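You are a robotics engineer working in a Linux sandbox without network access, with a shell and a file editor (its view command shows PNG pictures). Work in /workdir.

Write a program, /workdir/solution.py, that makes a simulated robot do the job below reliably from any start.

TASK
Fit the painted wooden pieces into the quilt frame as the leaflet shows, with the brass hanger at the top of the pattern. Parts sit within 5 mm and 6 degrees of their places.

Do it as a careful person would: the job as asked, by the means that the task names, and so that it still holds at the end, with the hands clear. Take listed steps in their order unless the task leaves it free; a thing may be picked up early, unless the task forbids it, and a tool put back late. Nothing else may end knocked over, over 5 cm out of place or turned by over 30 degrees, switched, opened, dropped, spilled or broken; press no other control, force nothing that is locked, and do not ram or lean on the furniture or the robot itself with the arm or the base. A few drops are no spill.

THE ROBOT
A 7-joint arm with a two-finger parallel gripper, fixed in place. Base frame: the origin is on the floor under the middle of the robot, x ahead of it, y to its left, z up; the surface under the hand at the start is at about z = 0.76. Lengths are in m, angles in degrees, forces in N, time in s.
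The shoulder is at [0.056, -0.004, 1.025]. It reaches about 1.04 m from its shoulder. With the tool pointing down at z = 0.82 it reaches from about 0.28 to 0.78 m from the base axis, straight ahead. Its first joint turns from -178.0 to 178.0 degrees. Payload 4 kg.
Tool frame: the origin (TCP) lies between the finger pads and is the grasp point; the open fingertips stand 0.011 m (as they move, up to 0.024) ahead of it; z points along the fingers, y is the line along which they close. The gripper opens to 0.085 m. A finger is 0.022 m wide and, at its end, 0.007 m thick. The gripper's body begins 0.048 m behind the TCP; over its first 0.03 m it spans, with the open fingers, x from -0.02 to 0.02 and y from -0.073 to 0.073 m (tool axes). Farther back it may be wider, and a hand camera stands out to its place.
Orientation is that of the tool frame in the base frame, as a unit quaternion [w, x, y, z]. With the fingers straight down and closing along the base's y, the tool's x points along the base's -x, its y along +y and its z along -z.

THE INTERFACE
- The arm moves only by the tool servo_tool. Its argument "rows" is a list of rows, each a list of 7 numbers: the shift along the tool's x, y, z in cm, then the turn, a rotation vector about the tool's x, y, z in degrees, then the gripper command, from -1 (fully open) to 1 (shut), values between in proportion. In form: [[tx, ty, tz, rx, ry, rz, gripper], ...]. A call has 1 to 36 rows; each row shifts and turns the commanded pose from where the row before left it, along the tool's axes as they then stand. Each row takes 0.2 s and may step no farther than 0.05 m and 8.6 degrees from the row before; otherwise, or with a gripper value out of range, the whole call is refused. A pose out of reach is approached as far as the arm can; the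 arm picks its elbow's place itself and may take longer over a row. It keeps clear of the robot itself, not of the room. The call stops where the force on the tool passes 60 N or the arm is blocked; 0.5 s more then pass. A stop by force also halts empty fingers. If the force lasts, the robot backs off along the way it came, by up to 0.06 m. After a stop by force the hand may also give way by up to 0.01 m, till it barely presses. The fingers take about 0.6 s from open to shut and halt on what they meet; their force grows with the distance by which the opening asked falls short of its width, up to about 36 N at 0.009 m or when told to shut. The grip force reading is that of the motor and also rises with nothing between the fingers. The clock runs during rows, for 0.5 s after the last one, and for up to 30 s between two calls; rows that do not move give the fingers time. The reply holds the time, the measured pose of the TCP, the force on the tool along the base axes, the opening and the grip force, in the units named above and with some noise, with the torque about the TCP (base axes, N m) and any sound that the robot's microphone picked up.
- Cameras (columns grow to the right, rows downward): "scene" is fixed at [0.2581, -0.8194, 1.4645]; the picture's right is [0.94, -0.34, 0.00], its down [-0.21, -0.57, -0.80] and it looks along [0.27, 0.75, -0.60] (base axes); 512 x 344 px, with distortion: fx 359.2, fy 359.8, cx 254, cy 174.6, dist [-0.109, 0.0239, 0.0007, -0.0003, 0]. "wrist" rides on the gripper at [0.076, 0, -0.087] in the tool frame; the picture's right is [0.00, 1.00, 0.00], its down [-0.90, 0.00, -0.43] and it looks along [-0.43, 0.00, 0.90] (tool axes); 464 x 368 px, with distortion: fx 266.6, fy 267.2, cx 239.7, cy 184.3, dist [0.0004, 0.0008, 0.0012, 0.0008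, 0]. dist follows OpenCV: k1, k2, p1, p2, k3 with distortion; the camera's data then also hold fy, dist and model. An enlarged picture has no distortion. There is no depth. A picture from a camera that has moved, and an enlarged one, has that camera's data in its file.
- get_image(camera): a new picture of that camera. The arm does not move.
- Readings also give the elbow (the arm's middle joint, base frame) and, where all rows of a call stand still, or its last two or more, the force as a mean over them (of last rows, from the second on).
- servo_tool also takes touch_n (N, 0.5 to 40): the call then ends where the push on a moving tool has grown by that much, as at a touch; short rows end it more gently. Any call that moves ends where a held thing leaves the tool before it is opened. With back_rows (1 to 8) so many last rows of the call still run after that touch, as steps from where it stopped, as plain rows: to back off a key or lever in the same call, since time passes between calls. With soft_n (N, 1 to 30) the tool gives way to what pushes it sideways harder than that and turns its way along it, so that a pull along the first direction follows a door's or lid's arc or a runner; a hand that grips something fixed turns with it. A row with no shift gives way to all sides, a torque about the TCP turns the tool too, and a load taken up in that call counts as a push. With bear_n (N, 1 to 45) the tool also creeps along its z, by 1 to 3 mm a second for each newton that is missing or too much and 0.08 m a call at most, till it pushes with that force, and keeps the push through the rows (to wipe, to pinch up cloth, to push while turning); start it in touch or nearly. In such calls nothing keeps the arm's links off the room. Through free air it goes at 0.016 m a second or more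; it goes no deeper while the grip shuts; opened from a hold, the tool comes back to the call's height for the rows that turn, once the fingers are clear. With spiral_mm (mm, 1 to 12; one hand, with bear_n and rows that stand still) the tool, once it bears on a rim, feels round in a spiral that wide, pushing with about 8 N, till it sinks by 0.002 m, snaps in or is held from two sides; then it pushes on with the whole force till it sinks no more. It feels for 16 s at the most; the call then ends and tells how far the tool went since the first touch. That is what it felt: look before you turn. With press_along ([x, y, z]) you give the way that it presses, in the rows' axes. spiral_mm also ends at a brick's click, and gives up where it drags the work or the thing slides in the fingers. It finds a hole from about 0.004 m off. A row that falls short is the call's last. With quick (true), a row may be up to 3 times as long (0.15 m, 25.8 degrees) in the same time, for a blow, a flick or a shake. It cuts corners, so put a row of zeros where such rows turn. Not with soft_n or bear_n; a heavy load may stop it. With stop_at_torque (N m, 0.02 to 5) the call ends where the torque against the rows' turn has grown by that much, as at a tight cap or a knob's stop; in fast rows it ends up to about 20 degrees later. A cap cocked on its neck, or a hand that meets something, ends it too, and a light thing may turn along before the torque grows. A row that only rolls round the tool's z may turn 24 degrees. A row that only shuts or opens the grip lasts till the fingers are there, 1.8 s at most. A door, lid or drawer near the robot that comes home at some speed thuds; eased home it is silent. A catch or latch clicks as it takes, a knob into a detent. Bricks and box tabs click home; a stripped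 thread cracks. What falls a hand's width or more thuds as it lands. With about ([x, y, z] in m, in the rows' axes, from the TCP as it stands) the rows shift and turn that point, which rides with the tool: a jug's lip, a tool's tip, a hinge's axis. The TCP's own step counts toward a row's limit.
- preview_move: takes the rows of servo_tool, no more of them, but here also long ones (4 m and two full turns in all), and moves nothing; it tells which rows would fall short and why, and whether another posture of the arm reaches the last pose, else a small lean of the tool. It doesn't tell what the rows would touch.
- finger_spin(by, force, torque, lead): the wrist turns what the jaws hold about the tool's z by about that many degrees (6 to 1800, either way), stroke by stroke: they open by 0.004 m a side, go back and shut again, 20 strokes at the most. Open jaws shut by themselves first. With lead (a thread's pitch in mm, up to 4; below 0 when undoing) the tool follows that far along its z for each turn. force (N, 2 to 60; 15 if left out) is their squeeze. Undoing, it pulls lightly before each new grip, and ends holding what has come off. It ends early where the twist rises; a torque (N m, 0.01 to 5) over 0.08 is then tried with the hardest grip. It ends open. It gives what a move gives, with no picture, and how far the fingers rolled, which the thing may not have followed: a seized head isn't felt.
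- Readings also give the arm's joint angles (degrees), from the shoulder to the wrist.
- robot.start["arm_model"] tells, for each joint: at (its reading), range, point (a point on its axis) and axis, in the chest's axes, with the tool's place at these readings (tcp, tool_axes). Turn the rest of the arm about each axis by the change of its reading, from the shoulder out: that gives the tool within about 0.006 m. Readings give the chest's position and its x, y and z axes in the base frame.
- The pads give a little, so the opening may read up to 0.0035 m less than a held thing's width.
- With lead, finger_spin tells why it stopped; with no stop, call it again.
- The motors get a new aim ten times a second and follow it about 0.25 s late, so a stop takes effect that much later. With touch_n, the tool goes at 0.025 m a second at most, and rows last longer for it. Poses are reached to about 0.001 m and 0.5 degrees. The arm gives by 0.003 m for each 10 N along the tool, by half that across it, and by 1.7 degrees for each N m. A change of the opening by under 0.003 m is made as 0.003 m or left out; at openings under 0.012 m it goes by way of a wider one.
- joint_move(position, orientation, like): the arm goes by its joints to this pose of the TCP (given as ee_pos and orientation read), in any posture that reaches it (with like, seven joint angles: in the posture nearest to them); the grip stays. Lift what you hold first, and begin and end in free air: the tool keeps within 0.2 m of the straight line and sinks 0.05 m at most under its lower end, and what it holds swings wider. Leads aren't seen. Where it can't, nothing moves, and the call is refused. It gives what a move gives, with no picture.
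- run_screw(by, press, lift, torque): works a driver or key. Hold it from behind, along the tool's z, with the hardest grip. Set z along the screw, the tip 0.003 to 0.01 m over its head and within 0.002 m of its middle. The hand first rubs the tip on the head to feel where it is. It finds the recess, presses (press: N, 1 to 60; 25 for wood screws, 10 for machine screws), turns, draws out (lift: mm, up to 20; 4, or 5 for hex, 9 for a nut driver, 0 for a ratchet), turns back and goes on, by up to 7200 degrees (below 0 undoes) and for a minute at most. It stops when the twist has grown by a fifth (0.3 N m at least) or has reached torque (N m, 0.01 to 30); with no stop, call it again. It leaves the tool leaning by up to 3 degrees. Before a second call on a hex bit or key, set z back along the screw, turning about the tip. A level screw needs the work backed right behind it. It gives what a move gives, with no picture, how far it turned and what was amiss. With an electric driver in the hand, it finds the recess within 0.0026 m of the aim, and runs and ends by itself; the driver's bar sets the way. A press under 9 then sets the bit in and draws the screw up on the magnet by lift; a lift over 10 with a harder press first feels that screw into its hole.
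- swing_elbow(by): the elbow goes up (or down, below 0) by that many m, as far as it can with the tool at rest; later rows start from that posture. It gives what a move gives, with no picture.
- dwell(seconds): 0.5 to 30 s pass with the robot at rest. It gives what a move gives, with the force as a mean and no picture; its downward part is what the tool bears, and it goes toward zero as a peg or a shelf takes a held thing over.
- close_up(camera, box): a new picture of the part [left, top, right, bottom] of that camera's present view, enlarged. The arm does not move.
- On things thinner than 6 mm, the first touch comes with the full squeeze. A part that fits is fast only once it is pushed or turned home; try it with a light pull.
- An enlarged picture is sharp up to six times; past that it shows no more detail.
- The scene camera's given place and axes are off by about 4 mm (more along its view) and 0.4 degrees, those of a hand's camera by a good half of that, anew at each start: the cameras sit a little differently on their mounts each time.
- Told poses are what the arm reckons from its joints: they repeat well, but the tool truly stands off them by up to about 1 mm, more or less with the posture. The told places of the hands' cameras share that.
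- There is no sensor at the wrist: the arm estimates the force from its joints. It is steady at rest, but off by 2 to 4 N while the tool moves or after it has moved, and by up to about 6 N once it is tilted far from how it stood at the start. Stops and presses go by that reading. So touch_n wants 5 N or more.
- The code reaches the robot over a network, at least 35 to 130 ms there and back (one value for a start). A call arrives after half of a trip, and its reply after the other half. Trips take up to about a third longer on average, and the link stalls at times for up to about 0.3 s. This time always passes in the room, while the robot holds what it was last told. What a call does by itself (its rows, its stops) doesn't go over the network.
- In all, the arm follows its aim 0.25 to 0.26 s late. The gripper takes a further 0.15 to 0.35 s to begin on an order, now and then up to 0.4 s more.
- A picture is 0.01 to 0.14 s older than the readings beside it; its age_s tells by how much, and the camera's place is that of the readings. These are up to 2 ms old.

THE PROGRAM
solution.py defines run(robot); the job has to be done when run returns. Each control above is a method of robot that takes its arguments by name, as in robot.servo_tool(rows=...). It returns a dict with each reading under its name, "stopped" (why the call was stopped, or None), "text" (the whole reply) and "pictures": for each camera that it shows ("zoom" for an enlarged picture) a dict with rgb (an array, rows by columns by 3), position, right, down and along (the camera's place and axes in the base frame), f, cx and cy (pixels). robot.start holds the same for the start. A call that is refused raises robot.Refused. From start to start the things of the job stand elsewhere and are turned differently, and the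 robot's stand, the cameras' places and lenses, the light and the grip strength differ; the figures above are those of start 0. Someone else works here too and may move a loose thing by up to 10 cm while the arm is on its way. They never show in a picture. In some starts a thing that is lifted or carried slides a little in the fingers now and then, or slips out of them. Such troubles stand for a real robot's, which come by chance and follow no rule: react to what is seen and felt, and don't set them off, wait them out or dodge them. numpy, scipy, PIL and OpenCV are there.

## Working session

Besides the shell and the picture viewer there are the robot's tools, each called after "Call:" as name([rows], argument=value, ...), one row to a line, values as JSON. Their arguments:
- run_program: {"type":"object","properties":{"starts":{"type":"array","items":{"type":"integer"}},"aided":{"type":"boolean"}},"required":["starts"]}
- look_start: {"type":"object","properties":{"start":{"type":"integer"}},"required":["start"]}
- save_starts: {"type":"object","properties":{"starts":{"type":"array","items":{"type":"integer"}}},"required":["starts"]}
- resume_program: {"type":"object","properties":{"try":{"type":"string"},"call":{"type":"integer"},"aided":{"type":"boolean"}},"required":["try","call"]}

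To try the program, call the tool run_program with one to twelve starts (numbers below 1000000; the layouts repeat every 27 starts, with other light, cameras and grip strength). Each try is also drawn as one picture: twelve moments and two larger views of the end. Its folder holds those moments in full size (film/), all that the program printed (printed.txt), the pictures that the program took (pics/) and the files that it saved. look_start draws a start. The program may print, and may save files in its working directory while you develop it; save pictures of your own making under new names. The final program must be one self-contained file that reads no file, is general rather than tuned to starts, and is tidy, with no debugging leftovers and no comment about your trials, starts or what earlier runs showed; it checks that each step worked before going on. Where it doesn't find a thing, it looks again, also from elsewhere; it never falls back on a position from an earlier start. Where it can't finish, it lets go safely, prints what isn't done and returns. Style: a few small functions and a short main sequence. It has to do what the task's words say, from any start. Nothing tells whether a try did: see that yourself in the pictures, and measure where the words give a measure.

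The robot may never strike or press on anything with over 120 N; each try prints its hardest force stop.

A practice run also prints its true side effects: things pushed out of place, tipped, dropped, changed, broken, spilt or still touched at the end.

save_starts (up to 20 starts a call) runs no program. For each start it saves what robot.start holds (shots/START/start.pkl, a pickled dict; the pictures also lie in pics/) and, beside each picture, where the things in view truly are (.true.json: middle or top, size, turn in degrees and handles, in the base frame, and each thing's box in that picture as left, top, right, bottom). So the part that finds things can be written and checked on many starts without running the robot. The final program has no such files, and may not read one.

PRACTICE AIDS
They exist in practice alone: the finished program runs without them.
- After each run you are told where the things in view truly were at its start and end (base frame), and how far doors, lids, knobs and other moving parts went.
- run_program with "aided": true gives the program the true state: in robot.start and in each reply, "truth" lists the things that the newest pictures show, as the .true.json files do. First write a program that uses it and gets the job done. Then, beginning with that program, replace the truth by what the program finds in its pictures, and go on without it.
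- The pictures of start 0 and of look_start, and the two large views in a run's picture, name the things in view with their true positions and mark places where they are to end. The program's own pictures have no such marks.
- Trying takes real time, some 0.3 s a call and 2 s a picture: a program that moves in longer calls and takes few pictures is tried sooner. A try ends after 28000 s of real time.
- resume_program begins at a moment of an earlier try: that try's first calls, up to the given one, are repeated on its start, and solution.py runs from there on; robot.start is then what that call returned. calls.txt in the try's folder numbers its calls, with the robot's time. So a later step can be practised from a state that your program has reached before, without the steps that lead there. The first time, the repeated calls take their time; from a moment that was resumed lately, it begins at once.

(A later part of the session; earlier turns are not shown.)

```bash
cd /workdir && cat src/7_act.py
```

```text
# ---------------------------------------------------------------- looking

FAINT, FOUND, SURE = 0.2, 0.3, 0.42


def travel(arm, scene, goal):
    for waypoint in route(arm, scene, goal, hand_boxes(arm.opening) + arm.burden, arm.load and arm.load[0]):
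        arm.move(waypoint)


def straighten(arm, scene):
    if arm.tool[2, 3] < DESK_Z + 0.25:
        travel(arm, scene, arm.home())
    arm.unwind()


def look_at(arm, scene, points, reach, **slant):
    travel(arm, scene, lookout(arm, scene, points, reach, **slant))
    arm.raise_elbow()
    if not arm.load:
        arm.open_to(WIDEST)
    return arm.view(arm.burden)


def look_over_desk(arm, scene, side=0):
    columns = (-0.36, -0.12, 0.12, 0.36)
    spots = [(-0.11, y) for y in columns] + [(0.10, y) for y in columns[::-1]]
    return [look_at(arm, scene, [apply(scene.board, [x, y, 0])], 0.34, side=side) for x, y in spots]


def find_frame(arm, scene, views):
    """Find the frame in these views and look at it from three sides."""
    frame, score = spot_frame(views, scene.board)
    if scene.frame is not None:
        frame, score = max((frame, score), fit_frame(views, scene), key=lambda f: f[1])
    if score < FAINT / 2:
        raise Trouble("the frame isn't to be seen")
    scene.move_frame(frame)
    close = [look_at(arm, scene, [frame[:3, 3]], 0.27, twist=twist) for twist in (85, 0, -85)]
    if arm.mount is None:
        arm.mount = calibrate(views + close, frame)
        for view in views + close:
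            view.camera = view.told @ arm.mount
    scene.move_frame(facing_hanger(close, fit_frame(close, scene)[0]))


def find_pieces(views, scene):
    """Give each loose piece the best of its matches that no other piece has a better claim to."""
    area = ground_grid(scene.board, (-0.33, 0.28), (-0.58, 0.58), 0.003, BOARD_Z + 0.01)
    wanted = [piece for piece in scene.pieces if not piece.seated]
    for piece in wanted:
        piece.pose = None
    matches = [(score, piece, p) for piece in wanted for p, score in search_piece(views, piece, scene, area)]
    for piece in wanted:
        piece.matches = [p for score, owner, p in matches if owner is piece and score > FAINT]
    for score, piece, p in sorted(matches, key=lambda m: -m[0]):
        if piece.pose is None and score > FAINT and gaps([Box(p, piece.half)], scene.solids()).min() > -0.006:
            piece.pose = p


def survey(arm, scene, side=0):
    """Look the whole desk over and find board, frame, leaflet and pieces."""
    if arm.mount is None or arm.awry:
        straighten(arm, scene)
    views = look_over_desk(arm, scene, side)
    scene.board = fit_board(views, scene.board)
    arm.balance = white_balance(views, scene.board)
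    for view in views:
        view.balance = arm.balance
    find_frame(arm, scene, views)
    scene.board = fit_board(views, scene.board)
    scene.leaflet = fit_leaflet(views, scene.board)
    find_pieces(views, scene)
    scene.surveyed = True


def is_its_twin(views, scene, piece, score):
    """Whether the other piece of this paint fits there better. If so, they swap places."""
    for twin in (p for p in scene.pieces if p.colour == piece.colour and p is not piece and not p.seated):
        before, twin.pose, piece.pose = twin.pose, piece.pose, None
        found, twin_score = refit_piece(views, twin, scene)
        if twin_score > score:
            twin.pose = found
            piece.matches += [] if before is None else [before]
            return True
        twin.pose, piece.pose = before, twin.pose
    return False


def look_closely(arm, scene, piece, enough):
    """Two views of where the piece is thought to be; None unless it is found there or nearby."""
    for _ in range(3):
        views = [look_at(arm, scene, corners(piece.box), 0.22, side=side) for side in (-16, 16)]
        found, score = refit_piece(views, piece, scene)
        if score < SURE:
            area = ground_grid(pose(piece.pose[:3, 3]), (-0.2, 0.2), (-0.2, 0.2), 0.003, BOARD_Z + 0.01)
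            found, score = max([(found, score)] + search_piece(views, piece, scene, area), key=lambda f: f[1])
        if score < FAINT:
            break
        shift, piece.pose = distance(piece.pose, found)[0], found
        if shift < 0.03:
            return views if score > enough and not is_its_twin(views, scene, piece, score) else None
    return None


def locate(arm, scene, piece):
    """Find the piece where it was last seen, or else where a new survey suggests."""
    for side, enough in ((None, 0.38), (14, 0.33), (-14, 0.28)):
        if side:
            survey(arm, scene, side)
        piece.matches = ([] if piece.pose is None else [piece.pose]) + piece.matches[:2]
        for _ in range(min(len(piece.matches) + 1, 4)):
            piece.pose = piece.matches.pop(0) if piece.matches else None
            views = piece.pose is not None and look_closely(arm, scene, piece, enough)
            if views:
                piece.matches = []
                return views
        piece.pose = None
    raise Trouble("it isn't to be seen")


def misfit(scene, piece, found):
    """How far the worst corner of the piece is from its place in the frame."""
    home = corners(Box(scene.frame @ piece.place, piece.half))
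    return min(np.linalg.norm(corners(Box(found @ s, piece.half)) - home, axis=1).max() for s in piece.symmetries())


def look_at_frame(arm, scene, rotation):
    """A view of the whole frame with the hand turned as given; the frame's pose is brought up to date."""
    against_frame = heading(rotation[:, 0]) - heading(scene.frame[:, 0])
    for enough in (0.55, FOUND):
        rotation = pointing(heading(scene.frame[:, 0]) + against_frame)
        travel(arm, scene, arm.drawn_in(pose(scene.frame[:3, 3] + rotation @ [0.04, 0, -0.118], rotation)))
        view = arm.view()
        frame, score = fit_frame([view], scene, moved(arm.tool, arm.burden))
        if score > enough:
            scene.move_frame(frame)
            return view
        find_frame(arm, scene, [look_at(arm, scene, [scene.frame[:3, 3]], 0.38)])
    raise Trouble("the frame isn't to be seen clearly")


def is_home(views, scene, piece):
    """Whether its paint shows at its place, with no clearly better fit elsewhere. If so, it is seated."""
    piece.pose, piece.seated = scene.frame @ piece.place, False
    found, score = refit_piece(views, piece, scene)
    _, (at_home,) = fit(views, box_edges(piece.half), [piece.pose], np.array(FLAT) / 100, (3, 2, 2),
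                        colour=piece.colour, blockers=scene.quilt())
    astray = misfit(scene, piece, found) > 0.0035 and score > max(SURE, at_home + 0.25)
    piece.seated = not astray and at_home > FAINT / 2 and painted(views, piece, scene.quilt()) > 0.6
    piece.pose = piece.pose if piece.seated else found
    return piece.seated


# ---------------------------------------------------------------- handling

def approach(arm, scene, piece, grip, views):
    """Bring the hand before the piece and look once more. Gives the grip's pose as now seen."""
    travel(arm, scene, backed(grip.tool, APPROACH))
    arm.open_to(grip.opening)
    view = arm.view()
    alone, score = fit_piece([view], piece, [piece.pose], scene)
    found, _ = fit_piece(views + [view], piece, [piece.pose], scene)
    if score < FAINT or distance(alone, piece.pose)[0] > 0.006 or distance(found, piece.pose)[1] > 6:
        raise Trouble("it no longer lies where it was seen")
    tool, piece.pose = found @ inverse(piece.pose) @ grip.tool, found
    arm.move(backed(tool, APPROACH * 0.7))
    return tool


def pick_up(arm, scene, piece, grip, views):
    arm.open_to(grip.opening)
    tool = approach(arm, scene, piece, grip, views)
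    piece.failed_grips.append(tool)
    if all(arm.feel(tool, 9, step) and distance(arm.tool, tool)[0] > 0.002 for step in (0.005, 0.002)):
        raise Trouble("the fingers met something on the way down")
    held = pose((inverse(arm.tool) @ tool)[:3, 3] * [1, 0, 1]) @ grip.held
    arm.open_to(0)
    if abs(arm.opening - grip.width) > 0.003:
        arm.open_to(grip.opening)
        raise Trouble("the fingers didn't close on its faces")
    arm.load, piece.failed_grips = (piece, held), []
    arm.move(shifted(arm.aim, UP * HOP), 0.004)


def let_go(arm, *ways):
    """Open the fingers a little and leave by these shifts, the first one by feel."""
    piece, held = arm.load
    piece.pose, arm.load = arm.tool @ held, None
    arm.open_to(arm.opening + 0.007)
    arm.feel(shifted(arm.aim, ways[0]), 15, 0.004)
    for way in ways[1:]:
        arm.move(shifted(arm.aim, way), 0.015)


def lay_down(arm, scene, grip, end):
    piece, tool = arm.load[0], end @ inverse(grip.held)
    travel(arm, scene, shifted(tool, UP * APPROACH))
    arm.move(shifted(tool, UP * 0.015), 0.015)
    arm.feel(shifted(tool, UP * (BOARD_Z - 0.001 - underside(Box(end, piece.half)))), 7, 0.002)
    arm.ease_off()
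    let_go(arm, *way_out(tool))
    piece.pose = resting(piece.half, piece.pose[:3, 3], levelled(piece.pose[:3, :3])[0], BOARD_Z)


def drag(arm, scene, piece, grip, end, views):
    shift = end[:3, 3] - piece.pose[:3, 3]
    arm.open_to(0)
    tool = approach(arm, scene, piece, grip, views)
    piece.failed_grips.append(tool)
    met_early = arm.feel(shifted(tool, UP * 0.004), 8, 0.005)
    if met_early or not arm.feel(shifted(tool, -UP * 0.007), 7, 0.001):
        raise Trouble("the fingers didn't come down on its top")
    start = shifted(arm.aim, -UP * 0.0025)
    arm.follow([start])
    arm.feel(shifted(start, shift), 15)
    piece.pose = shifted(piece.pose, (arm.tool - start)[:3, 3] * [1, 1, 0])
    arm.feel(shifted(arm.aim, UP * 0.008), 20)
    arm.move(backed(arm.aim, APPROACH), 0.015)


def way_in(arm, scene, piece, seat, attempt):
    """The piece's poses from over its place to home: one end dips in and is slid up to the wall
    there, the other end follows, and the piece is slid outward against its neighbour."""
    def end(way):
        wall = scene.wall(piece, apply(piece.place, [way * (piece.half[0] + CELL / 3), 0, 0]))
        nearness = -np.linalg.norm(apply(seat, [way * 0.01, 0, 0]) - arm.shoulder)
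        return wall, nearness * (-1) ** attempt, way

    (low, _, _), (high, _, lead) = sorted(map(end, (1, -1)))
    nose = piece.half * [lead, 0, -1]
    beyond = TRAY_HALF - abs(apply(piece.place, nose) @ piece.place[:3, 0])
    slack = beyond - round(beyond / CELL) * (CELL - PLAY)
    tilt = np.degrees(max(0.006 - high + low, 0) / (2 * piece.half[0]))
    back, flush, tilt = (-0.0025, slack + 0.0006, tilt) if tilt < 5 else (0, 0, 0)
    inward, snug = (-0.0025, 0.0008) if piece.outward.any() else (0, 0)
    steps = [(back, inward, high + 0.006, tilt), (back, inward, high - 0.0045, tilt),
             (flush, inward, high - 0.0045, tilt), (flush, inward, high - 0.005, 0),
             (0.8 * flush, inward, 0.0003, 0), (0.7 * flush, snug, 0.0003, 0)]
    return [seat @ pose((lead * x, y, z)) @ turned_about(nose, turn("y", lead * a)) for x, y, z, a in steps]


def lower_into_place(arm, poses):
    """Take the tool through the poses by feel and touch down. If the piece catches, lift it out again."""
    arm.move(shifted(poses[0], UP * 0.006))
    arm.move(poses[0], 0.006)
    for tool in poses[1:]:
        arm.feel(tool, 14, 0.002)
        if arm.tool[2, 3] - tool[2, 3] > 0.0022:
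            break
    else:
        arm.feel(shifted(tool, -UP * 0.003), 7, 0.001)
        if arm.tool[2, 3] - tool[2, 3] < 0.0015:
            arm.ease_off()
            return True
    arm.feel(shifted(arm.aim, UP * (poses[0][2, 3] - arm.aim[2, 3])), 25, 0.005)
    return False


def seat_piece(arm, scene, piece):
    """Put the held piece into its place, and see that it is there."""
    for attempt in range(3):
        options = seatings(arm, scene, piece, arm.load[1])
        if not options:
            raise Trouble("its place can't be reached with this grip")
        view = look_at_frame(arm, scene, (options[0][0] @ inverse(options[0][1]))[:3, :3])
        held, score = fit_held(view, piece, arm.tool, options[0][1], 1.1 if attempt else 1.5)
        arm.load = piece, held
        if score < FAINT or distance(held, options[0][1])[1] > 10:
            raise Trouble("it has slid in the fingers")
        options = seatings(arm, scene, piece, held)
        if not options:
            raise Trouble("its place can't be reached with this grip")
        seat, held = options[0]
        if lower_into_place(arm, [p @ inverse(held) for p in way_in(arm, scene, piece, seat, attempt)]):
            let_go(arm, UP * 0.012, UP * 0.025)
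            piece.seated = True
            if not is_home([look_at_frame(arm, scene, arm.aim[:3, :3])], scene, piece):
                raise Trouble("it isn't seen at its place")
            return
    raise Trouble("it keeps catching at its place")


def recover(arm, scene):
    """Get the hand empty and into free air after trouble."""
    arm.follow([arm.aim] * 2)
    if min(map(underside, moved(arm.tool, hand_boxes(arm.opening)))) < CRUISE_Z - 0.02:
        arm.feel(arm.drawn_in(backed(arm.aim, APPROACH)), 20, 0.005)
    if arm.awry:
        straighten(arm, scene)
    if arm.load:
        piece, held = arm.load
        grip = Grip(arm.tool, held, arm.opening, arm.opening)
        end = laying(arm, scene, piece, grip, [levelled((arm.tool @ held)[:3, :3])[0]], free_spots(scene, piece))
        if end is not None:
            lay_down(arm, scene, grip, end)
        else:
            arm.feel(shifted(arm.aim, UP * (DESK_Z - underside(Box(arm.tool @ held, piece.half)))), 8, 0.005)
            let_go(arm, UP * 0.012, UP * 0.025)
    for piece in scene.loose():
        middle = piece.pose[:3, 3]
        if underside(piece.box) > scene.support(middle) + 0.015:
            piece.pose = resting(piece.half, middle, levelled(piece.pose[:3, :3])[0], scene.support(middle))
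```

```bash
cd /workdir && cat src/2_vision.py src/3_find.py
```

```text
# ---------------------------------------------------------------- pictures

# Hue in degrees and saturation of each paint, as the ranges in which it is fully believed.
PAINT = {"brown": ((12, 27), (0.30, 0.58)), "cream": ((-60, 300), (0.0, 0.26)),
         "blue": ((215, 232), (0.40, 0.95)), "orange": ((17, 36), (0.52, 1.0)),
         "teal": ((168, 194), (0.42, 1.0)), "yellow": ((40, 61), (0.45, 1.0)),
         "red": ((-8, 10), (0.50, 1.0))}
THIN = 4.5
Edges = namedtuple("Edges", "points along face1 face2 widths chamfer weight line")


def window(values, low, high, soft):
    return np.clip(1 + np.minimum(values - low, high - values) / soft, 0, 1)


def sample(image, pixels):
    flat = np.ascontiguousarray(pixels, np.float32).reshape(-1, 2)
    rows = np.resize(flat, (len(flat) // 1024 + 1, 1024, 2))
    values = cv2.remap(image, rows, None, cv2.INTER_LINEAR)
    return values.reshape(-1, *image.shape[2:])[:len(flat)].reshape(pixels.shape[:-1] + image.shape[2:])


class View:
    """A picture with its camera, its edge strengths and the part that the hand leaves free."""

    def __init__(self, picture, hand=(), mount=None, balance=np.ones(3)):
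        self.rgb, self.balance = picture["rgb"], balance
        axes = np.array([picture["right"], picture["down"], picture["along"]]).T
        self.told = pose(picture["position"], Rotation.from_matrix(axes).as_matrix())
        self.camera = self.told if mount is None else self.told @ mount
        self.focal = np.array([picture["f"], picture.get("fy", picture["f"])])
        self.middle = np.array([picture["cx"], picture["cy"]])
        self.dist = picture.get("dist", np.zeros(5))
        lab = cv2.cvtColor(cv2.GaussianBlur(self.rgb.astype(np.float32) / 255, (0, 0), 0.6), cv2.COLOR_RGB2Lab)
        gx, gy = (cv2.Scharr(lab, -1, *d, scale=1 / 32) for d in ((1, 0), (0, 1)))
        self.tensor = np.dstack([(gx * gx).sum(2), (gx * gy).sum(2), (gy * gy).sum(2)])
        self.free = np.zeros(self.rgb.shape[:2], np.float32)
        self.free[3:-3, 3:-3] = 1
        for box in hand:
            outline = cv2.convexHull(self.project(corners(box)).round().astype(np.int32))
            cv2.fillConvexPoly(self.free, outline, 0)
        if hand:
            self.free[-16:] = 0
        self.free = cv2.erode(self.free, np.ones((7, 7)))
        self.paints = {}

    def project(self, points):
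        local = (points - self.camera[:3, 3]) @ self.camera[:3, :3]
        x, y = np.moveaxis(local[..., :2] / np.maximum(local[..., 2:], 0.005), -1, 0)
        k1, k2, p1, p2, k3 = self.dist
        r2 = np.minimum(x * x + y * y, 1.5)
        gain = 1 + r2 * (k1 + r2 * (k2 + r2 * k3)) + 2 * (p1 * np.clip(y, -2, 2) + p2 * np.clip(x, -2, 2))
        return np.stack([x * gain + p2 * r2, y * gain + p1 * r2], -1) * self.focal + self.middle

    def sees(self, points):
        return sample(self.free, self.project(points))

    def paint(self, colour):
        """Three maps: whether a pixel may be of this paint, how strongly so, and edges along such pixels."""
        if colour not in self.paints:
            rgb = cv2.GaussianBlur(self.rgb.astype(np.float32) / 255, (0, 0), 0.8)
            hue, sat, value = cv2.split(cv2.cvtColor((rgb / self.balance).astype(np.float32), cv2.COLOR_RGB2HSV))
            hues, sats = PAINT[colour]
            glare = window(rgb.max(2), 0.99, 1, 0.05)
            may = window((hue + 60) % 360 - 60, hues[0], hues[1] + 6 * glare, 7)
            may *= window(sat, sats[0] - 0.12 * glare, sats[1], 0.14)
            may *= window(value, 0.12, 0.62 if colour == "brown" else 2, 0.15)
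            strength = {"brown": np.clip(2.2 * (0.85 - value), 0, 1), "cream": np.clip(2 * value - 0.9, 0, 1),
                        "orange": 2 * sat * value - 0.3}.get(colour, 1)
            edge = cv2.dilate(self.tensor[..., 0] + self.tensor[..., 2], np.ones((3, 3)))
            outline = edge / (edge + 9) * cv2.dilate(may, np.ones((5, 5)))
            self.paints[colour] = np.dstack([may, may * strength, outline]).astype(np.float32)
        return self.paints[colour]


def hidden(points, eye, boxes):
    """Which points lie behind one of the boxes, seen from the eye."""
    result = np.zeros(points.shape[:-1], bool)
    for box in boxes:
        start = (eye - box.pose[:3, 3]) @ box.pose[:3, :3]
        rays = (points - eye) @ box.pose[:3, :3] + 1e-12
        a, b = (-box.half - start) / rays, (box.half - start) / rays
        enter, leave = np.minimum(a, b).max(-1), np.maximum(a, b).min(-1)
        result |= (enter < leave - 0.002) & (enter < 0.99) & (leave > 0)
    return result


def box_edges(half, chamfer=CHAMFER, spacing=0.012):
    rows = []
    for line, (a, sb, sc) in enumerate(itertools.product(range(3), (-1, 1), (-1, 1))):
        along, face1, face2 = np.roll(np.eye(3), -a, 0) * [[1], [sb], [sc]]
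        count, widths = max(4, int(2 * half[a] / spacing)), 2 * abs(np.array([face2, face1])) @ half
        for t in np.linspace(-1, 1, count) * (1 - 1.2 / count):
            point = (t * along + face1 + face2) * half
            rows.append((point, along, face1, face2, widths, chamfer, (4 / count) ** 0.4, line))
    return Edges(*map(np.array, zip(*rows)))


def frame_edges():
    """Rim and foot of the frame's outer and inner walls."""
    rows = []
    for side in range(4):
        out, along, _ = turn("z", 90 * side).T
        rim, foot = UP * (RIM_Z - FLOOR_Z), UP * (BOARD_Z - FLOOR_Z)
        for t in np.linspace(-0.95, 0.95, 30):
            outer, inner = (out + t * along) * FRAME_HALF, (out + t * along) * TRAY_HALF
            rows += [(outer + rim, along, UP, out, (1, 1), 0.001, 1, 3 * side),
                     (outer + foot, along, -UP, out, (1, RIM_Z - BOARD_Z), 0, 1, 3 * side),
                     (inner + rim, along, UP, -out, (1, 1), 0.001, 1, 3 * side + 1),
                     (inner, along, -UP, -out, (1, 1), 0, 1, 3 * side + 2)]
    return Edges(*map(np.array, zip(*rows)))


def match_edges(view, edges, poses, reach, colour=None, blockers=(), crease=0.4):
    """Search the picture for each visible edge point of a model, at each of several poses.

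    Gives per point: the pose and point it belongs to, its place, its pixel shift per metre
    across the edge, the offset found in pixels, how clear the edge is, and its weight."""
    eye, axes = view.camera[:3, 3], view.camera[:3, :3]
    rotations = poses[:, :3, :3].swapaxes(1, 2)
    to_eye = np.einsum("hij,hj->hi", rotations, eye - poses[:, :3, 3])[:, None] - edges.points
    facing1, facing2 = (to_eye * edges.face1).sum(-1), (to_eye * edges.face2).sum(-1)
    front1, front2 = facing1 > 0, facing2 > 0
    on_face1 = np.where(front1 & front2, 0.5, front1 == (facing1 + facing2 < 0))[..., None]
    points = edges.points - edges.chamfer[:, None] * (on_face1 * edges.face2 + (1 - on_face1) * edges.face1)
    points = points @ rotations + poses[:, None, :3, 3]
    weight = np.where(front1 & front2, crease, 1.0 * (front1 | front2)) * edges.weight
    h, n = np.nonzero(weight)
    keep = (view.sees(points[h, n]) > 0.99) & ~hidden(points[h, n], eye, blockers)
    h, n = h[keep], n[keep]
    points, outline = points[h, n], front1[h, n] != front2[h, n]

    pixels = view.project(points)
    local = (points - eye) @ axes
    tangent = view.project(points + 0.001 * np.einsum("ni,nij->nj", edges.along[n], rotations[h])) - pixels
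    length = np.linalg.norm(tangent, axis=1, keepdims=True) + 1e-9
    tangent /= length
    normal = tangent[:, ::-1] * [1, -1]
    slope = np.c_[normal, -(normal * local[:, :2]).sum(1) / local[:, 2]] @ axes.T * view.focal[0] / local[:, 2:]
    away = np.einsum("ni,nij->nj", (edges.face1 + edges.face2)[n], rotations[h])
    flip = np.where((slope * away).sum(1, keepdims=True) < 0, -1, 1)
    normal, slope = normal * flip, slope * flip

    # The two edges of a face that is seen nearly edge-on merge into one, anywhere between them.
    widths = edges.widths[n] * abs(np.einsum("nki,nij,nj->nk", np.stack([edges.face2, edges.face1], 1)[n],
                                             rotations[h], slope))
    narrow = np.where(np.c_[front1[h, n], front2[h, n]], widths, np.inf).min(1)
    slack = np.where(narrow < THIN, narrow / 2, 0)
    weight = weight[h, n] * (outline | (narrow >= THIN))

    steps = np.arange(-reach - 2, reach + 3)
    spots = pixels[:, None] + (steps - slack[:, None])[..., None] * normal[:, None]
    tensor = sum(sample(view.tensor, spots + t * tangent[:, None]) for t in (-1.5, 1.5)) / 2
    across = (tensor * np.c_[normal[:, 0] ** 2, 2 * normal.prod(1), normal[:, 1] ** 2][:, None]).sum(-1)
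    strength = np.sqrt(abs(across)) - 0.6 * np.sqrt(abs(tensor[..., 0] + tensor[..., 2] - across))
    before, at, after = strength[:, :-2], strength[:, 1:-1], strength[:, 2:]
    clear = np.maximum(at, 0) ** 2 / (at ** 2 + 2.0 ** 2) * ((at >= before) & (at >= after))
    if colour:
        inside, outside = (sample(view.paint(colour), spots[:, 1:-1] + (t[:, None] * normal)[:, None])
                           for t in (-2 - slack, 2.5 + slack))
        leaves = np.clip(0.6 + 2 * (inside[..., 1] - outside[..., 1]), 0.5, 1)
        clear *= (0.2 + 0.8 * inside[..., 0]) * np.where(outline[:, None], leaves, outside[..., 0])
    best = np.argmax(clear * np.exp(-0.5 * (steps[1:-1] / (reach + slack[:, None])) ** 2), 1)
    before, at, after, clear = (x[np.arange(len(best)), best] for x in (before, at, after, clear))
    offset = steps[best + 1] + np.clip(0.5 * (after - before) / (2 * at - before - after + 1e-6), -0.5, 0.5)
    offset -= 0.7 * np.clip(offset, -slack, slack)
    upright = np.minimum(1, length[:, 0] * local[:, 2] / (0.0005 * view.focal[0]))
    return h, n, points, slope, offset, clear, weight * upright


def fit(views, edges, poses, freedom, reaches, axes=np.eye(3), blur=0.8, **matching):
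    """Slide each pose onto the edges in the views. `freedom` is how far it may shift (m) and
    turn (rad) in the given axes. Gives the poses and their scores, from 0 to 1."""
    start, poses = np.array(poses), np.array(poses)
    count, basis = len(poses), np.kron(np.eye(2), axes)
    prior = basis @ (np.eye(6) / np.broadcast_to(freedom, (count, 6))[:, None] ** 2) @ basis.T
    for step, reach in enumerate(reaches):
        found = [match_edges(view, edges, poses, reach, **matching) for view in views]
        h, n, points, slope, offset, clear, weight = map(np.concatenate, zip(*found))
        if step == len(reaches) - 1:
            break
        rows = np.c_[slope, np.cross(points - poses[h, :3, 3], slope)]
        moved = np.c_[poses[:, :3, 3] - start[:, :3, 3],
                      rotation_vector(poses[:, :3, :3] @ start[:, :3, :3].swapaxes(1, 2))]
        change = np.zeros((count, 6))
        for scale in (reach, 0.3 * reach):
            w = weight * clear / (1 + ((offset - (rows * change[h]).sum(1)) / scale) ** 2) / scale
            terms = (rows * w[:, None])[:, :, None] * np.c_[rows, offset][:, None]
            sums = np.stack([np.bincount(h, t, count) for t in terms.reshape(-1, 42).T], 1).reshape(count, 6, 7)
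            change = np.linalg.solve(sums[..., :6] + prior, sums[..., 6:] - prior @ moved[..., None])[..., 0]
        poses[:, :3, 3] += change[:, :3]
        poses[:, :3, :3] = Rotation.from_rotvec(change[:, 3:]).as_matrix() @ poses[:, :3, :3]
    slots, support = h * 12 + edges.line[n], weight * clear * np.exp(-0.5 * (offset / blur) ** 2)
    seen, met = (np.bincount(slots, w, count * 12).reshape(count, 12) for w in (weight, support))
    missing = ((seen - met / 0.3) / (seen + 1.5)).max(1).clip(0, 1)
    return poses, met.sum(1) / (seen.sum(1) + 4) * (1 - 0.5 * missing)


# ---------------------------------------------------------------- finding things

FLAT = (0.03, 0.03, 1e-5, 1e-5, 1e-5, 0.5)
FREE = (0.03, 0.03, 0.01, 0.3, 0.3, 0.5)
FACES_UP = (np.eye(3), turn("x", 90), turn("y", 90))
BOARD_GREY = np.array([0.98, 1.01, 1.01])
LEAFLET_HALF = np.array([0.163, 0.21, 0.002])
LEAFLET_STAND = pose([0.273, 0.118, 0.1205], turn("y", -54))


def ground_grid(base, xs, ys, step, z):
    x, y = np.meshgrid(np.arange(*xs, step), np.arange(*ys, step), indexing="ij")
    points = apply(base, np.dstack([x, y, 0 * x]))
    points[..., 2] = z
    return points


def best_matches(picture, step, template, reach, angles, count):
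    """Cells and angles at which template(x, y), a map of weights, fits a plan view best."""
    x, y = np.meshgrid(*[np.arange(-int(reach / step), int(reach / step) + 1) * step] * 2, indexing="ij")
    scores = []
    for a in np.radians(angles):
        weights = template(x * np.cos(a) + y * np.sin(a), y * np.cos(a) - x * np.sin(a))
        scores.append(cv2.filter2D(picture, -1, weights.astype(np.float32), borderType=cv2.BORDER_CONSTANT))
    best, angle, matches = np.max(scores, 0), np.argmax(scores, 0), []
    for _ in range(count):
        cell = np.unravel_index(best.argmax(), best.shape)
        matches.append((best[cell], cell, angles[angle[cell]]))
        way = turn("z", matches[-1][2])[1::-1, 0] * reach / step / 2
        ends = (tuple(map(int, cell[::-1] + t * way)) for t in (-1, 1))
        cv2.line(best, *ends, -1e9, int(0.03 / step))
    return matches


def wood_map(views, points):
    """Plan view: 1 on wood, -1 on grey and 0 where nothing was seen."""
    total, seen = 0, 1e-3
    for view in views:
        red, _, blue = np.moveaxis(sample(view.rgb, view.project(points)) / view.balance, -1, 0)
        total += view.sees(points) * np.clip(((red - blue) / (red + blue + 10) - 0.17) / 0.07, -1, 1)
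        seen += view.sees(points)
    return (total / seen).astype(np.float32)


def spot_board(view):
    """Rough pose of the board: grey on wood, with the frame on its left half and x to the back."""
    def template(x, y):
        on = (abs(x) < BOARD_HALF[0]) & (abs(y) < BOARD_HALF[1])
        around = (abs(x) < BOARD_HALF[0] + 0.04) & (abs(y) < BOARD_HALF[1] + 0.04)
        frame = (abs(x) < FRAME_HALF) & (abs(y - BOARD_HALF[1] / 2 + 0.02) < FRAME_HALF)
        return np.where(on, 2 * frame - 1, 1.5 * around)

    points = ground_grid(np.eye(4), (-0.2, 1.2), (-1.1, 1.1), 0.005, BOARD_Z)
    wood = wood_map([view], points)
    patches = cv2.morphologyEx(np.uint8(wood > 0), cv2.MORPH_OPEN, np.ones((3, 3)))
    outline = max(cv2.findContours(patches, cv2.RETR_EXTERNAL, cv2.CHAIN_APPROX_SIMPLE)[0], key=cv2.contourArea)
    wood *= cv2.fillConvexPoly(np.zeros_like(wood), cv2.convexHull(outline), 1)
    (_, cell, angle), = best_matches(wood, 0.005, template, 0.47, np.arange(-100, 101, 2), 1)
    return pose(points[cell], turn("z", angle))


def fit_board(views, board):
    edges = box_edges(BOARD_HALF, 0)
    edges = Edges(*(x[edges.points[:, 2] > 0.005] for x in edges))
    top = pose(-UP * BOARD_HALF[2])
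    starts = [board @ pose((x, y, 0)) @ top for x in (-0.012, 0, 0.012) for y in (-0.012, 0, 0.012)]
    poses, scores = fit(views, edges, starts, FLAT, (12, 8, 5, 3, 2, 2))
    return poses[scores.argmax()] @ inverse(top)


def white_balance(views, board):
    """The camera's colour cast, from the grey of the board."""
    points = ground_grid(board, (-0.13, 0.13), (-0.36, 0.03), 0.006, BOARD_Z)
    colours = np.vstack([sample(view.rgb, view.project(points))[view.sees(points) > 0.99] for view in views])
    colours = (colours + 1.0) / (colours + 1.0).mean(1, keepdims=True)
    return np.median(colours[np.ptp(colours, axis=1) < 0.45], 0) / BOARD_GREY


def fit_leaflet(views, board):
    starts = [board @ pose((x, y, 0)) @ LEAFLET_STAND for x in (-0.012, 0, 0.012) for y in (-0.015, 0, 0.015)]
    poses, scores = fit(views, box_edges(LEAFLET_HALF, 0), starts, FLAT, (10, 6, 4, 3, 2), crease=0)
    return poses[scores.argmax()]


def spot_frame(views, board):
    """The frame, a wooden square on the board, turned so that x points to its hanger."""
    def template(x, y):
        size = np.maximum(abs(x), abs(y))
        return np.select([size < TRAY_HALF, size < FRAME_HALF, size < FRAME_HALF + 0.02], [0.2, 1, -1])

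    points = ground_grid(board, (-0.16, 0.16), (-0.4, 0.4), 0.004, RIM_Z)
    (_, cell, angle), = best_matches(wood_map(views, points), 0.004, template, 0.19, np.arange(0, 90, 3), 1)
    frame = pose([*points[cell][:2], FLOOR_Z], board[:3, :3] @ turn("z", angle))
    starts = [frame @ pose((x, y, 0)) for x in (-0.008, 0, 0.008) for y in (-0.008, 0, 0.008)]
    poses, scores = fit(views, frame_edges(), starts, FLAT, (8, 5, 3, 2, 2), crease=0)
    return facing_hanger(views, poses[scores.argmax()]), scores.max()


def calibrate(views, frame):
    """Where the hand's camera truly sits, from views of the frame taken from far and near and all around."""
    edges, found = frame_edges(), np.zeros(11)
    prior = np.diag(1 / np.array([1, 1, 1] + [0.002] * 3 + [0.005] * 3 + [0.5, 0.5]) ** 2)
    for reach in (8, 6, 4, 3, 2, 2, 2):
        mount = pose(found[3:6], Rotation.from_rotvec(found[6:9]).as_matrix())
        fitted = pose(frame[:3, 3] + [*found[:2], 0], turn("z", np.degrees(found[2])) @ frame[:3, :3])
        normal, wish = prior.copy(), -prior @ found
        for view in views:
            view.camera = view.told @ mount
            eye, axes = view.camera[:3, 3], view.camera[:3, :3]
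            _, n, points, slope, offset, clear, weight = match_edges(view, edges, fitted[None], reach, crease=0)
            blur = np.eye(2)[np.minimum(edges.line[n] % 3, 1)]
            rows = np.c_[slope[:, :2], np.cross(points - fitted[:3, 3], slope)[:, 2],
                         -slope @ axes, -np.cross(points - eye, slope) @ axes, blur]
            offset = offset - blur @ found[9:]
            w = weight * clear / (1 + (offset / (0.3 * reach)) ** 2)
            normal += rows.T @ (rows * w[:, None])
            wish += rows.T @ (w * offset)
        found += np.linalg.solve(normal, wish)
    return mount


def brass_beyond(views, frame):
    """How much of a brass loop shows outside the rail that the frame's x points to."""
    points = ground_grid(frame, (FRAME_HALF + 0.003, FRAME_HALF + 0.036), (-0.026, 0.026), 0.001, FLOOR_Z - 0.008)
    brass, seen = 0, 1
    for view in views:
        rgb = (sample(view.rgb, view.project(points)) / view.balance / 255).astype(np.float32)
        hue, sat, _ = cv2.split(cv2.cvtColor(rgb, cv2.COLOR_RGB2HSV))
        brass += (view.sees(points) * window(hue, 35, 60, 4) * window(sat, 0.35, 1, 0.1)).sum()
        seen += view.sees(points).sum()
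    return brass / seen


def facing_hanger(views, frame):
    turned = [frame @ pose(rotation=turn("z", a)) for a in (0, 90, 180, 270)]
    return max(turned, key=lambda f: brass_beyond(views, f))


def spot_piece(views, piece, points, fixtures, step=0.003, count=4):
    """Places in a plan view, with headings, where the piece's paint or its outline stands out."""
    def band(x, y, near, far):
        outside = np.maximum(abs(x) - piece.half[0], abs(y) - piece.half[1])
        inside = (outside > near) & (outside < far)
        return inside / inside.sum()

    seen = [view.sees(points) for view in views]
    plan = sum(s[..., None] * sample(view.paint(piece.colour), view.project(points)) for s, view in zip(seen, views))
    for box in fixtures:
        plan[(abs(apply(inverse(box.pose), points)) < box.half).all(-1)] = 0
    _, paint, outline = np.moveaxis(plan / (sum(seen)[..., None] + 0.01), -1, 0).copy()
    reach, angles = piece.half[0] + 0.025, np.arange(0, 180, 7.5)
    matches = best_matches(paint, step, lambda x, y: band(x, y, -1, 0) - band(x, y, 0.003, 0.014), reach, angles, count)
    matches += best_matches(outline, step, lambda x, y: band(x, y, -0.004, 0.004) - band(x, y, 0.008, 0.016) / 2
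                            - band(x, y, -1, -0.007) / 2, reach, angles, count)
    spots = []
    for score, cell, angle in matches:
        if score > 0.06 and all(np.linalg.norm(points[cell] - other) > 0.008 for other, _ in spots):
            spots.append((points[cell], heading(points[1, 0] - points[0, 0]) + angle))
    return spots


def resting(half, position, rotation, support):
    return pose([*position[:2], support + abs(rotation[2]) @ half], rotation)


def levelled(rotation):
    """The nearest rotation with a face down, and how many degrees away it is."""
    axis = abs(rotation[2]).argmax()
    normal = rotation[:, axis] * np.sign(rotation[2, axis])
    tilt = swing(normal, UP)
    return rotation_from(tilt) @ rotation, np.degrees(np.linalg.norm(tilt))


def guesses(piece, position, yaw, support, thorough=False):
    """Ways in which the piece may lie about a place: on any face, or leaning."""
    stubby, pitch = piece.half[0] < 0.03, np.degrees(0.007 / max(piece.half[0], 0.02))
    leans = [(0, 0), (0, -30), (0, 30), (-pitch, 0), (pitch, 0)]
    if thorough:
        leans = list(itertools.product((0, -pitch, pitch), (0, -15, 15, -33, 33)))
    yaws = yaw + (np.arange(0, 180, 22.5) if stubby else np.array([-3, 3]))
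    return [resting(piece.half, position, turn("z", a) @ turn("y", b) @ turn("x", c) @ face,
                    max(support - 0.006 * bool(b or c), DESK_Z))
            for a in yaws for b, c in leans for face in FACES_UP[:3 if stubby else 2]]


def steadiness(piece, poses, solids):
    """Whether the piece could rest in each of these poses: in no solid, and on two if it leans."""
    nearest = np.sort(gaps([Box(p, piece.half) for p in poses], solids), axis=1)
    leans = np.array([levelled(p[:3, :3])[1] > 0.5 for p in poses])
    propped = 0.5 + 0.42 * window(nearest[:, 1], -1, 0.002, 0.004)
    return window(nearest[:, 0], -0.002, 0.002, 0.008) * np.where(leans, propped, 1)


def fit_piece(views, piece, starts, scene):
    """The best pose near the starts in which the piece can rest, and its score."""
    edges, solids = box_edges(piece.half), scene.solids(piece)
    poses, scores = fit(views, edges, starts, FREE, (9, 6, 4, 3, 2), colour=piece.colour)
    poses = [starts[0], *poses[np.argsort(-scores)[:8]]]
    flat = [resting(piece.half, p[:3, 3], levelled(p[:3, :3])[0], scene.support(p[:3, 3], piece)) for p in poses]
    near = [b for b, gap in zip(solids, gaps([Box(p, piece.half) for p in poses], solids).min(0)) if gap < 0.03]
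    poses, scores = fit(views, edges, flat + poses, [FLAT] * len(flat) + [FREE] * len(poses),
                        (4, 3, 2, 2, 2), colour=piece.colour, blockers=near)
    scores *= steadiness(piece, poses, solids)
    return poses[scores.argmax()], scores.max()


def refit_piece(views, piece, scene):
    """Fit the piece about its last known pose, however it may have come to lie there."""
    middle = piece.pose[:3, 3]
    length = piece.pose[:3, 0] if abs(piece.pose[2, 0]) < 0.7 else piece.pose[:3, 1]
    starts = guesses(piece, middle, heading(length), scene.support(middle, piece), thorough=True)
    return fit_piece(views, piece, [piece.pose] + starts, scene)


def search_piece(views, piece, scene, area):
    """Poses at which the piece may lie in an area, a grid of points 3 mm apart; the best first."""
    found = []
    for position, yaw in spot_piece(views, piece, area, scene.fixtures()):
        seeing = [view for view in views if view.sees(position[None])[0] > 0.5]
        if seeing and gaps([Box(pose(position), np.zeros(3))], scene.fixtures()).min() > 0:
            starts = guesses(piece, position, yaw, scene.support(position, piece))
            found.append(fit_piece(seeing, piece, starts, scene))
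    return sorted(found, key=lambda f: -f[1])


def painted(views, piece, blockers):
    """The share of the upright piece's top that shows its paint."""
    grid = itertools.product(np.linspace(-0.85, 0.85, 15), (-0.6, 0, 0.6), [1])
    points, paint, seen = apply(piece.pose, np.array(list(grid)) * piece.half), 0, 1
    for view in views:
        visible = view.sees(points) * ~hidden(points, view.camera[:3, 3], blockers)
        paint += visible @ sample(view.paint(piece.colour)[..., 0], view.project(points))
        seen += visible.sum()
    return paint / seen


def fit_frame(views, scene, load=()):
    """The frame's pose near its last known one, and its score."""
    starts = [scene.frame @ pose((x, y, 0)) for x in (0, -0.003, 0.003) for y in (0, -0.003, 0.003)]
    blockers = grown([p.box for p in scene.pieces if p.seated] + list(load), 0.003)
    poses, scores = fit(views, frame_edges(), starts, np.array(FLAT) / 15, (5, 3, 2, 2, 2), crease=0, blockers=blockers)
    return poses[scores.argmax()], scores.max()


def fit_held(view, piece, tool, held, trust):
    """How the piece sits in the fingers. It counts as slid only if that fits `trust` times better."""
    pads = UP * tip_ahead(CELL)
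    starts = [tool @ pose((x, 0, z)) @ turned_about(pads, turn("y", a)) @ held
              for x in (0, -0.006, 0.006) for z in (0, 0.004) for a in (0, -8, 8)]
    firm, loose = (0.0002, 0.0003, 0.0001, 0.002, 0.002, 0.005), (0.003, 0.0003, 0.0005, 0.002, 0.05, 0.005)
    poses, scores = fit([view], box_edges(piece.half, spacing=0.005), starts[:1] + starts,
                        [firm] + [loose] * len(starts), (8, 5, 3, 2, 2), axes=tool[:3, :3], colour=piece.colour,
                        blur=1.6)
    best = np.argmax(scores * np.r_[trust, np.ones(len(starts))])
    return inverse(tool) @ poses[best], scores[best]
```

```bash
cd /workdir && cat dev/t_plan.py dev/trace.py dev/sum.sh dev/x.sh build.sh; ls runs | tail -8
```

```text
from t_near import *
import types
S0=pickle.load(open('/workdir/shots/0/start.pkl','rb'))
def make(i):
    B,th=layouts()[i]; sc=Scene(B); sc.frame=B@pose([-.009,.17,FLOOR_Z-BOARD_Z])
    if 'leaflet' in th: sc.leaflet=pose(th['leaflet']['centre'],turn('z',wrap(th['leaflet']['yaw']+90))@turn('y',-54))
    else: sc.leaflet=B@pose([.275,.105,.1205],turn('y',-54))
    for p in sc.pieces:
        t=th[p.name]; tilt=min(t['tilt'],180-t['tilt']); c=np.array(t['centre'])
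        best=None
        for ax in 'xy':
          for s in (1,-1):
            for dy in (0,90) if p.half[0]<.015 else (0,):
                R=turn('z',t['yaw']+dy)@turn(ax,s*tilt); P=pose(c,R); b=Box(P,p.half)
                e=abs(underside(b)-t['foot_top_z'][0])+max(0,-gaps([b],sc.ground()).min())
                if best is None or e<best[0]-1e-6: best=(e,P)
        p.pose=best[1]
        if tilt in(0,90): p.pose=resting(p.half,c,p.pose[:3,:3],DESK_Z if t['foot_top_z'][0]<.766 else BOARD_Z)
    arm=Arm(types.SimpleNamespace(start=S0)); return arm,sc
def tell(arm,p,plan):
    g=plan.grip; lean=np.degrees(np.linalg.norm(arm.attitude(g.tool)[0])); mis=distance(p.pose,g.tool@g.held)[1]
    s=f'w{g.width*1e3:.0f} lean{lean:.0f} mis{mis:.0f} tw{arm.attitude(g.tool)[2]:.0f}'
    if plan.action=="lay":
        t=plan.end@inverse(g.held); s+=f' -> lean{np.degrees(np.linalg.norm(arm.attitude(t)[0])):.0f} left{levelled(plan.end[:3,:3])[1]:.0f}/{np.degrees(np.arccos(min(1,abs(plan.end[2,2])))):.0f} drop{(underside(Box(plan.end,p.half))-BOARD_Z)*1e3:.0f}'
    return s
def simulate(arm,sc,name):
    for goal in sc.pieces:
        for step in range(6):
            t0=time.time(); ch=choose(arm,sc,goal,True,2); dt=time.time()-t0
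            if ch is None: print(name,goal.name,'NO PLAN',round(dt,1),apply(inverse(sc.board),goal.pose[:3,3])*1e3,levelled(goal.pose[:3,:3])[1]); break
            p,plan=ch
            if plan.action=="seat": break
            g=plan.grip; room=clearance([g.tool,backed(g.tool,APPROACH)],hand_boxes(g.opening),sc.fixtures())
            if dt>3 or p is not goal or room<.01 or plan.action=='drag' or step>1 or p.name=='short brown strip': print(name,p.name,'' if p is goal else 'BLOCKER',tell(arm,p,plan),f'off{np.linalg.norm((g.tool-p.pose)[:2,3])*1e3:.0f} room{room*1e3:.0f} {dt:.1f}s',flush=True)
            r=plan.end[:3,:3]
            if plan.action=='drag': print('    drag',(plan.end-p.pose)[:3,3]@sc.board[:3,:3]*1e3); p.pose=plan.end; continue
            if abs(p.pose[2,:3]).argmax()!=2 and abs(r[2,2])>.5: r=rotation_from(swing(r[:,2]*np.sign(r[2,2]),UP))@r
            p.pose=resting(p.half,plan.end[:3,3],r,BOARD_Z)
        else: print(name,goal.name,'LOOP')
        goal.pose=sc.frame@goal.place; goal.seated=True
if __name__=='__main__':
    for i in map(int,sys.argv[1:]): simulate(*make(i),i)


# ======== development tracer ========
import sys, pickle as _pk, time as _tm, traceback as _tb, copy as _cp
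_S=dict(truth={},rec=[],n=0,t=0,bad=0)
def _P(*a): print(f"[{_S['n']:3d} {_S['t']:4.0f}s]",*a,file=_S['out'],flush=True)
class _Rec:
    def __init__(s,r):
        s._r=r; s.start=r.start; s.Refused=r.Refused
        for t in r.start.get('truth') or []: _S['truth'][t['name']]=t
    def __getattr__(s,n):
        def f(**k):
            if _S['n']>1200 or _S['bad']>15: raise RuntimeError('dev abort')
            r=getattr(s._r,n)(**k); _S['n']+=1; _S['t']=r.get('time_s',_S['t'])
            for t in r.get('truth') or []: _S['truth'][t['name']]=t
            q={a:b for a,b in r.items() if a!='pictures'}
            q['pictures']={c:{**p,'rgb':cv2.imencode('.png',p['rgb'])[1]} for c,p in (r.get('pictures') or {}).items()}
            _S['rec'].append((n,k,q))
            if r.get('stopped'): _P('   STOP',r['stopped'][:75],r.get('force'),r.get('gripper_width'))
            if n=='swing_elbow': _P('   elbow',r['joint angles'],r['ee_pos'])
            if 'sound' in r.get('text','').lower(): _P('   SOUND',[l for l in r['text'].split('\n') if 'sound' in l.lower()])
            return r
        return f
def _err(p,P):
    t=_S['truth'].get(p.name)
    if P is None or t is None: return ''
    d=(P[:3,3]-t['centre'])*1e3; tl=np.degrees(np.arccos(min(1,abs(P[2,2])))); tt=min(t['tilt'],180-t['tilt'])
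    per=90 if p.half[0]<.015 else 180; dy=(heading(P[:3,0])-t['yaw']+per/2)%per-per/2
    return f"err{d.round(1)} yaw{dy:.1f} tilt {tl:.1f}/{tt}"+(' BAD' if abs(d).max()>3 or abs(tl-tt)>5 else '')
def _wrap(name,after):
    f=globals()[name]
    def g(*a,**k):
        t0=_tm.process_time(); r=f(*a,**k); m=after(r,*a,**k)
        if m: _P(m,f'({_tm.process_time()-t0:.1f}s)' if _tm.process_time()-t0>2 else '')
        return r
    globals()[name]=g
def _tell(arm,p,plan):
    if not plan: return f'PLAN {p.name}: none'
    g=plan.grip; s=f'PLAN {p.name}: {plan.action} w{g.width*1e3:.0f} lean{np.degrees(np.linalg.norm(arm.attitude(g.tool)[0])):.0f} mis{distance(p.pose,g.tool@g.held)[1]:.0f} tw{arm.attitude(g.tool)[2]:.0f}'
    if plan.action=='lay': s+=f' -> lean{np.degrees(np.linalg.norm(arm.attitude(plan.end@inverse(g.held))[0])):.0f} left{np.degrees(np.arccos(min(1,abs(plan.end[2,2])))):.0f}'
    if plan.action=='drag': s+=f' by {(plan.end-p.pose)[:3,3]*1e3}'
    return s
_wrap('choose',lambda r,arm,sc,p,*a,**k:_tell(arm,*r) if r else _tell(arm,p,None))
_wrap('stand_back',lambda r,arm,sc:'FINAL '+' | '.join(_err(p,p.pose).replace('err','') for p in sc.pieces if not p.seated or 'BAD' in _err(p,p.pose)))
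_wrap('refit_piece',lambda r,v,p,sc:(sys._getframe(2).f_code.co_name!='is_its_twin' or r[1]>.4) and f'  refit {p.name} x{len(v)} {r[1]:.2f} {_err(p,r[0])} misfit {min(99,misfit(sc,p,r[0])*1e3):.1f}')
_wrap('search_piece',lambda r,v,p,sc,ar:(len(v)<5 or not r or r[0][1]<.45 or 'BAD' in _err(p,r[0][0])) and (f'  search {p.name} '+' '.join(f'{s:.2f}' for _,s in r[:3])+' '+(_err(p,r[0][0]) if r else '')))
_wrap('fit_frame',lambda r,v,sc,*a:f'  frame {r[1]:.2f} moved {(inverse(sc.frame)@r[0])[:2,3]*1e3} {heading((inverse(sc.frame)@r[0])[:,0]):.2f}')
_wrap('fit_held',lambda r,v,p,tool,held,tr:f'  held {r[1]:.2f} change {(r[0]-held)[:3,3]*1e3} {np.degrees(rotation_vector(r[0][:3,:3]@held[:3,:3].T))} {_err(p,tool@r[0])}')
_wrap('calibrate',lambda r,*a:f'  mount {r[:3,3]*1e3} {np.degrees(rotation_vector(r[:3,:3]))}')
_wrap('white_balance',lambda r,*a:f'  balance {(r*BOARD_GREY).round(3).tolist()}')
_wrap('fit_leaflet',lambda r,v,b:f"  leaflet {apply(inverse(b),r[:3,3])*1e3} err {(r[:3,3]-_S['truth'].get('leaflet',{'centre':r[:3,3]})['centre'])*1e3}")
_wrap('approach',lambda r,arm,sc,p,g,v:f'  approach corr {(r-g.tool)[:3,3]*1e3} {_err(p,p.pose)} j {np.round(arm.reply["joint angles"]).astype(int).tolist()}')
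def _sv(*a):
    _S['bad']+=2
_wrap('survey',_sv)
def _home(r,v,sc,p):
    h=sc.frame@p.place; keep=p.pose; p.pose=h; q=sc.quilt(p)
    m=f"  HOME {p.name} {r} at_home {fit(v, box_edges(p.half), [h], np.array(FLAT) / 100, (3, 2, 2), colour=p.colour, blockers=q)[1][0]:.2f} paint {painted(v,p,q):.2f} {_err(p,h)}"; p.pose=keep
    if not r: _S['bad']+=3
    return m
_wrap('is_home',_home)
_wrap('find_pieces',lambda r,v,sc:'  unassigned/bad: '+str([p.name for p in sc.pieces if not p.seated and (p.pose is None or 'BAD' in _err(p,p.pose))]))
def _lower(arm,poses,f=lower_into_place):
    feel=arm.feel; notes=[]
    def g(t,*a):
        r=feel(t,*a); notes.append(",".join(f"{x:.1f}" for x in (inverse(t)@arm.tool)[:3,3]*1e3)); return r
    arm.feel=g
    try: r=f(arm,poses)
    finally: del arm.feel
    _P('  insert',r,*(notes if not r else notes[-2:])); return r
lower_into_place=_lower
_run=run
def run(robot):
    global print
    np.set_printoptions(precision=1,suppress=True,linewidth=200)
    _S['out']=open('out.txt','w'); import builtins
    def print(*a,**k):
        if k.get('file'): return builtins.print(*a,**k)
        _P('>>>',*a); _S['bad']+=1
    try: _run(_Rec(robot))
    except Exception: _P('CRASH',_tb.format_exc())
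    _pk.dump((robot.start,_S['rec']),open('rec.pkl','wb'))
#!/bin/sh
# the unusual lines of a run's log
for d in "$@"; do for f in /workdir/runs/$d*/out.txt; do echo "== $f"
awk '/BAD|False|>>>|CRASH|STOP|SOUND|Error|File|search|lay|drag|none|balance/ && !/unassigned.bad: \[\]/ && !(/refit .* x1 /) {print;next} /refit .* x2 0\.[0-4]/||/held 0\.[0-3]/||/frame 0\.[0-4]/||/at_home 0\.0/ {print}' $f | cut -c1-${W:-175} | head -${N:-45}; done; done
#!/bin/sh
# run a scratch script with dev on the path
cp "$1" /workdir/dev/_scratch_$$.py; shift; cd /workdir/dev; python3 _scratch_$$.py "$@"; rm -f _scratch_$$.py
#!/bin/sh
cd /workdir
cat src/*.py > solution.py
[ "$1" = dev ] && cat dev/trace.py >> solution.py
python3 -m py_compile solution.py && wc -l solution.py
014_start0
015_start0
016_start1
016_start8
017_start0
018_start1
018_start5
018_start8
```

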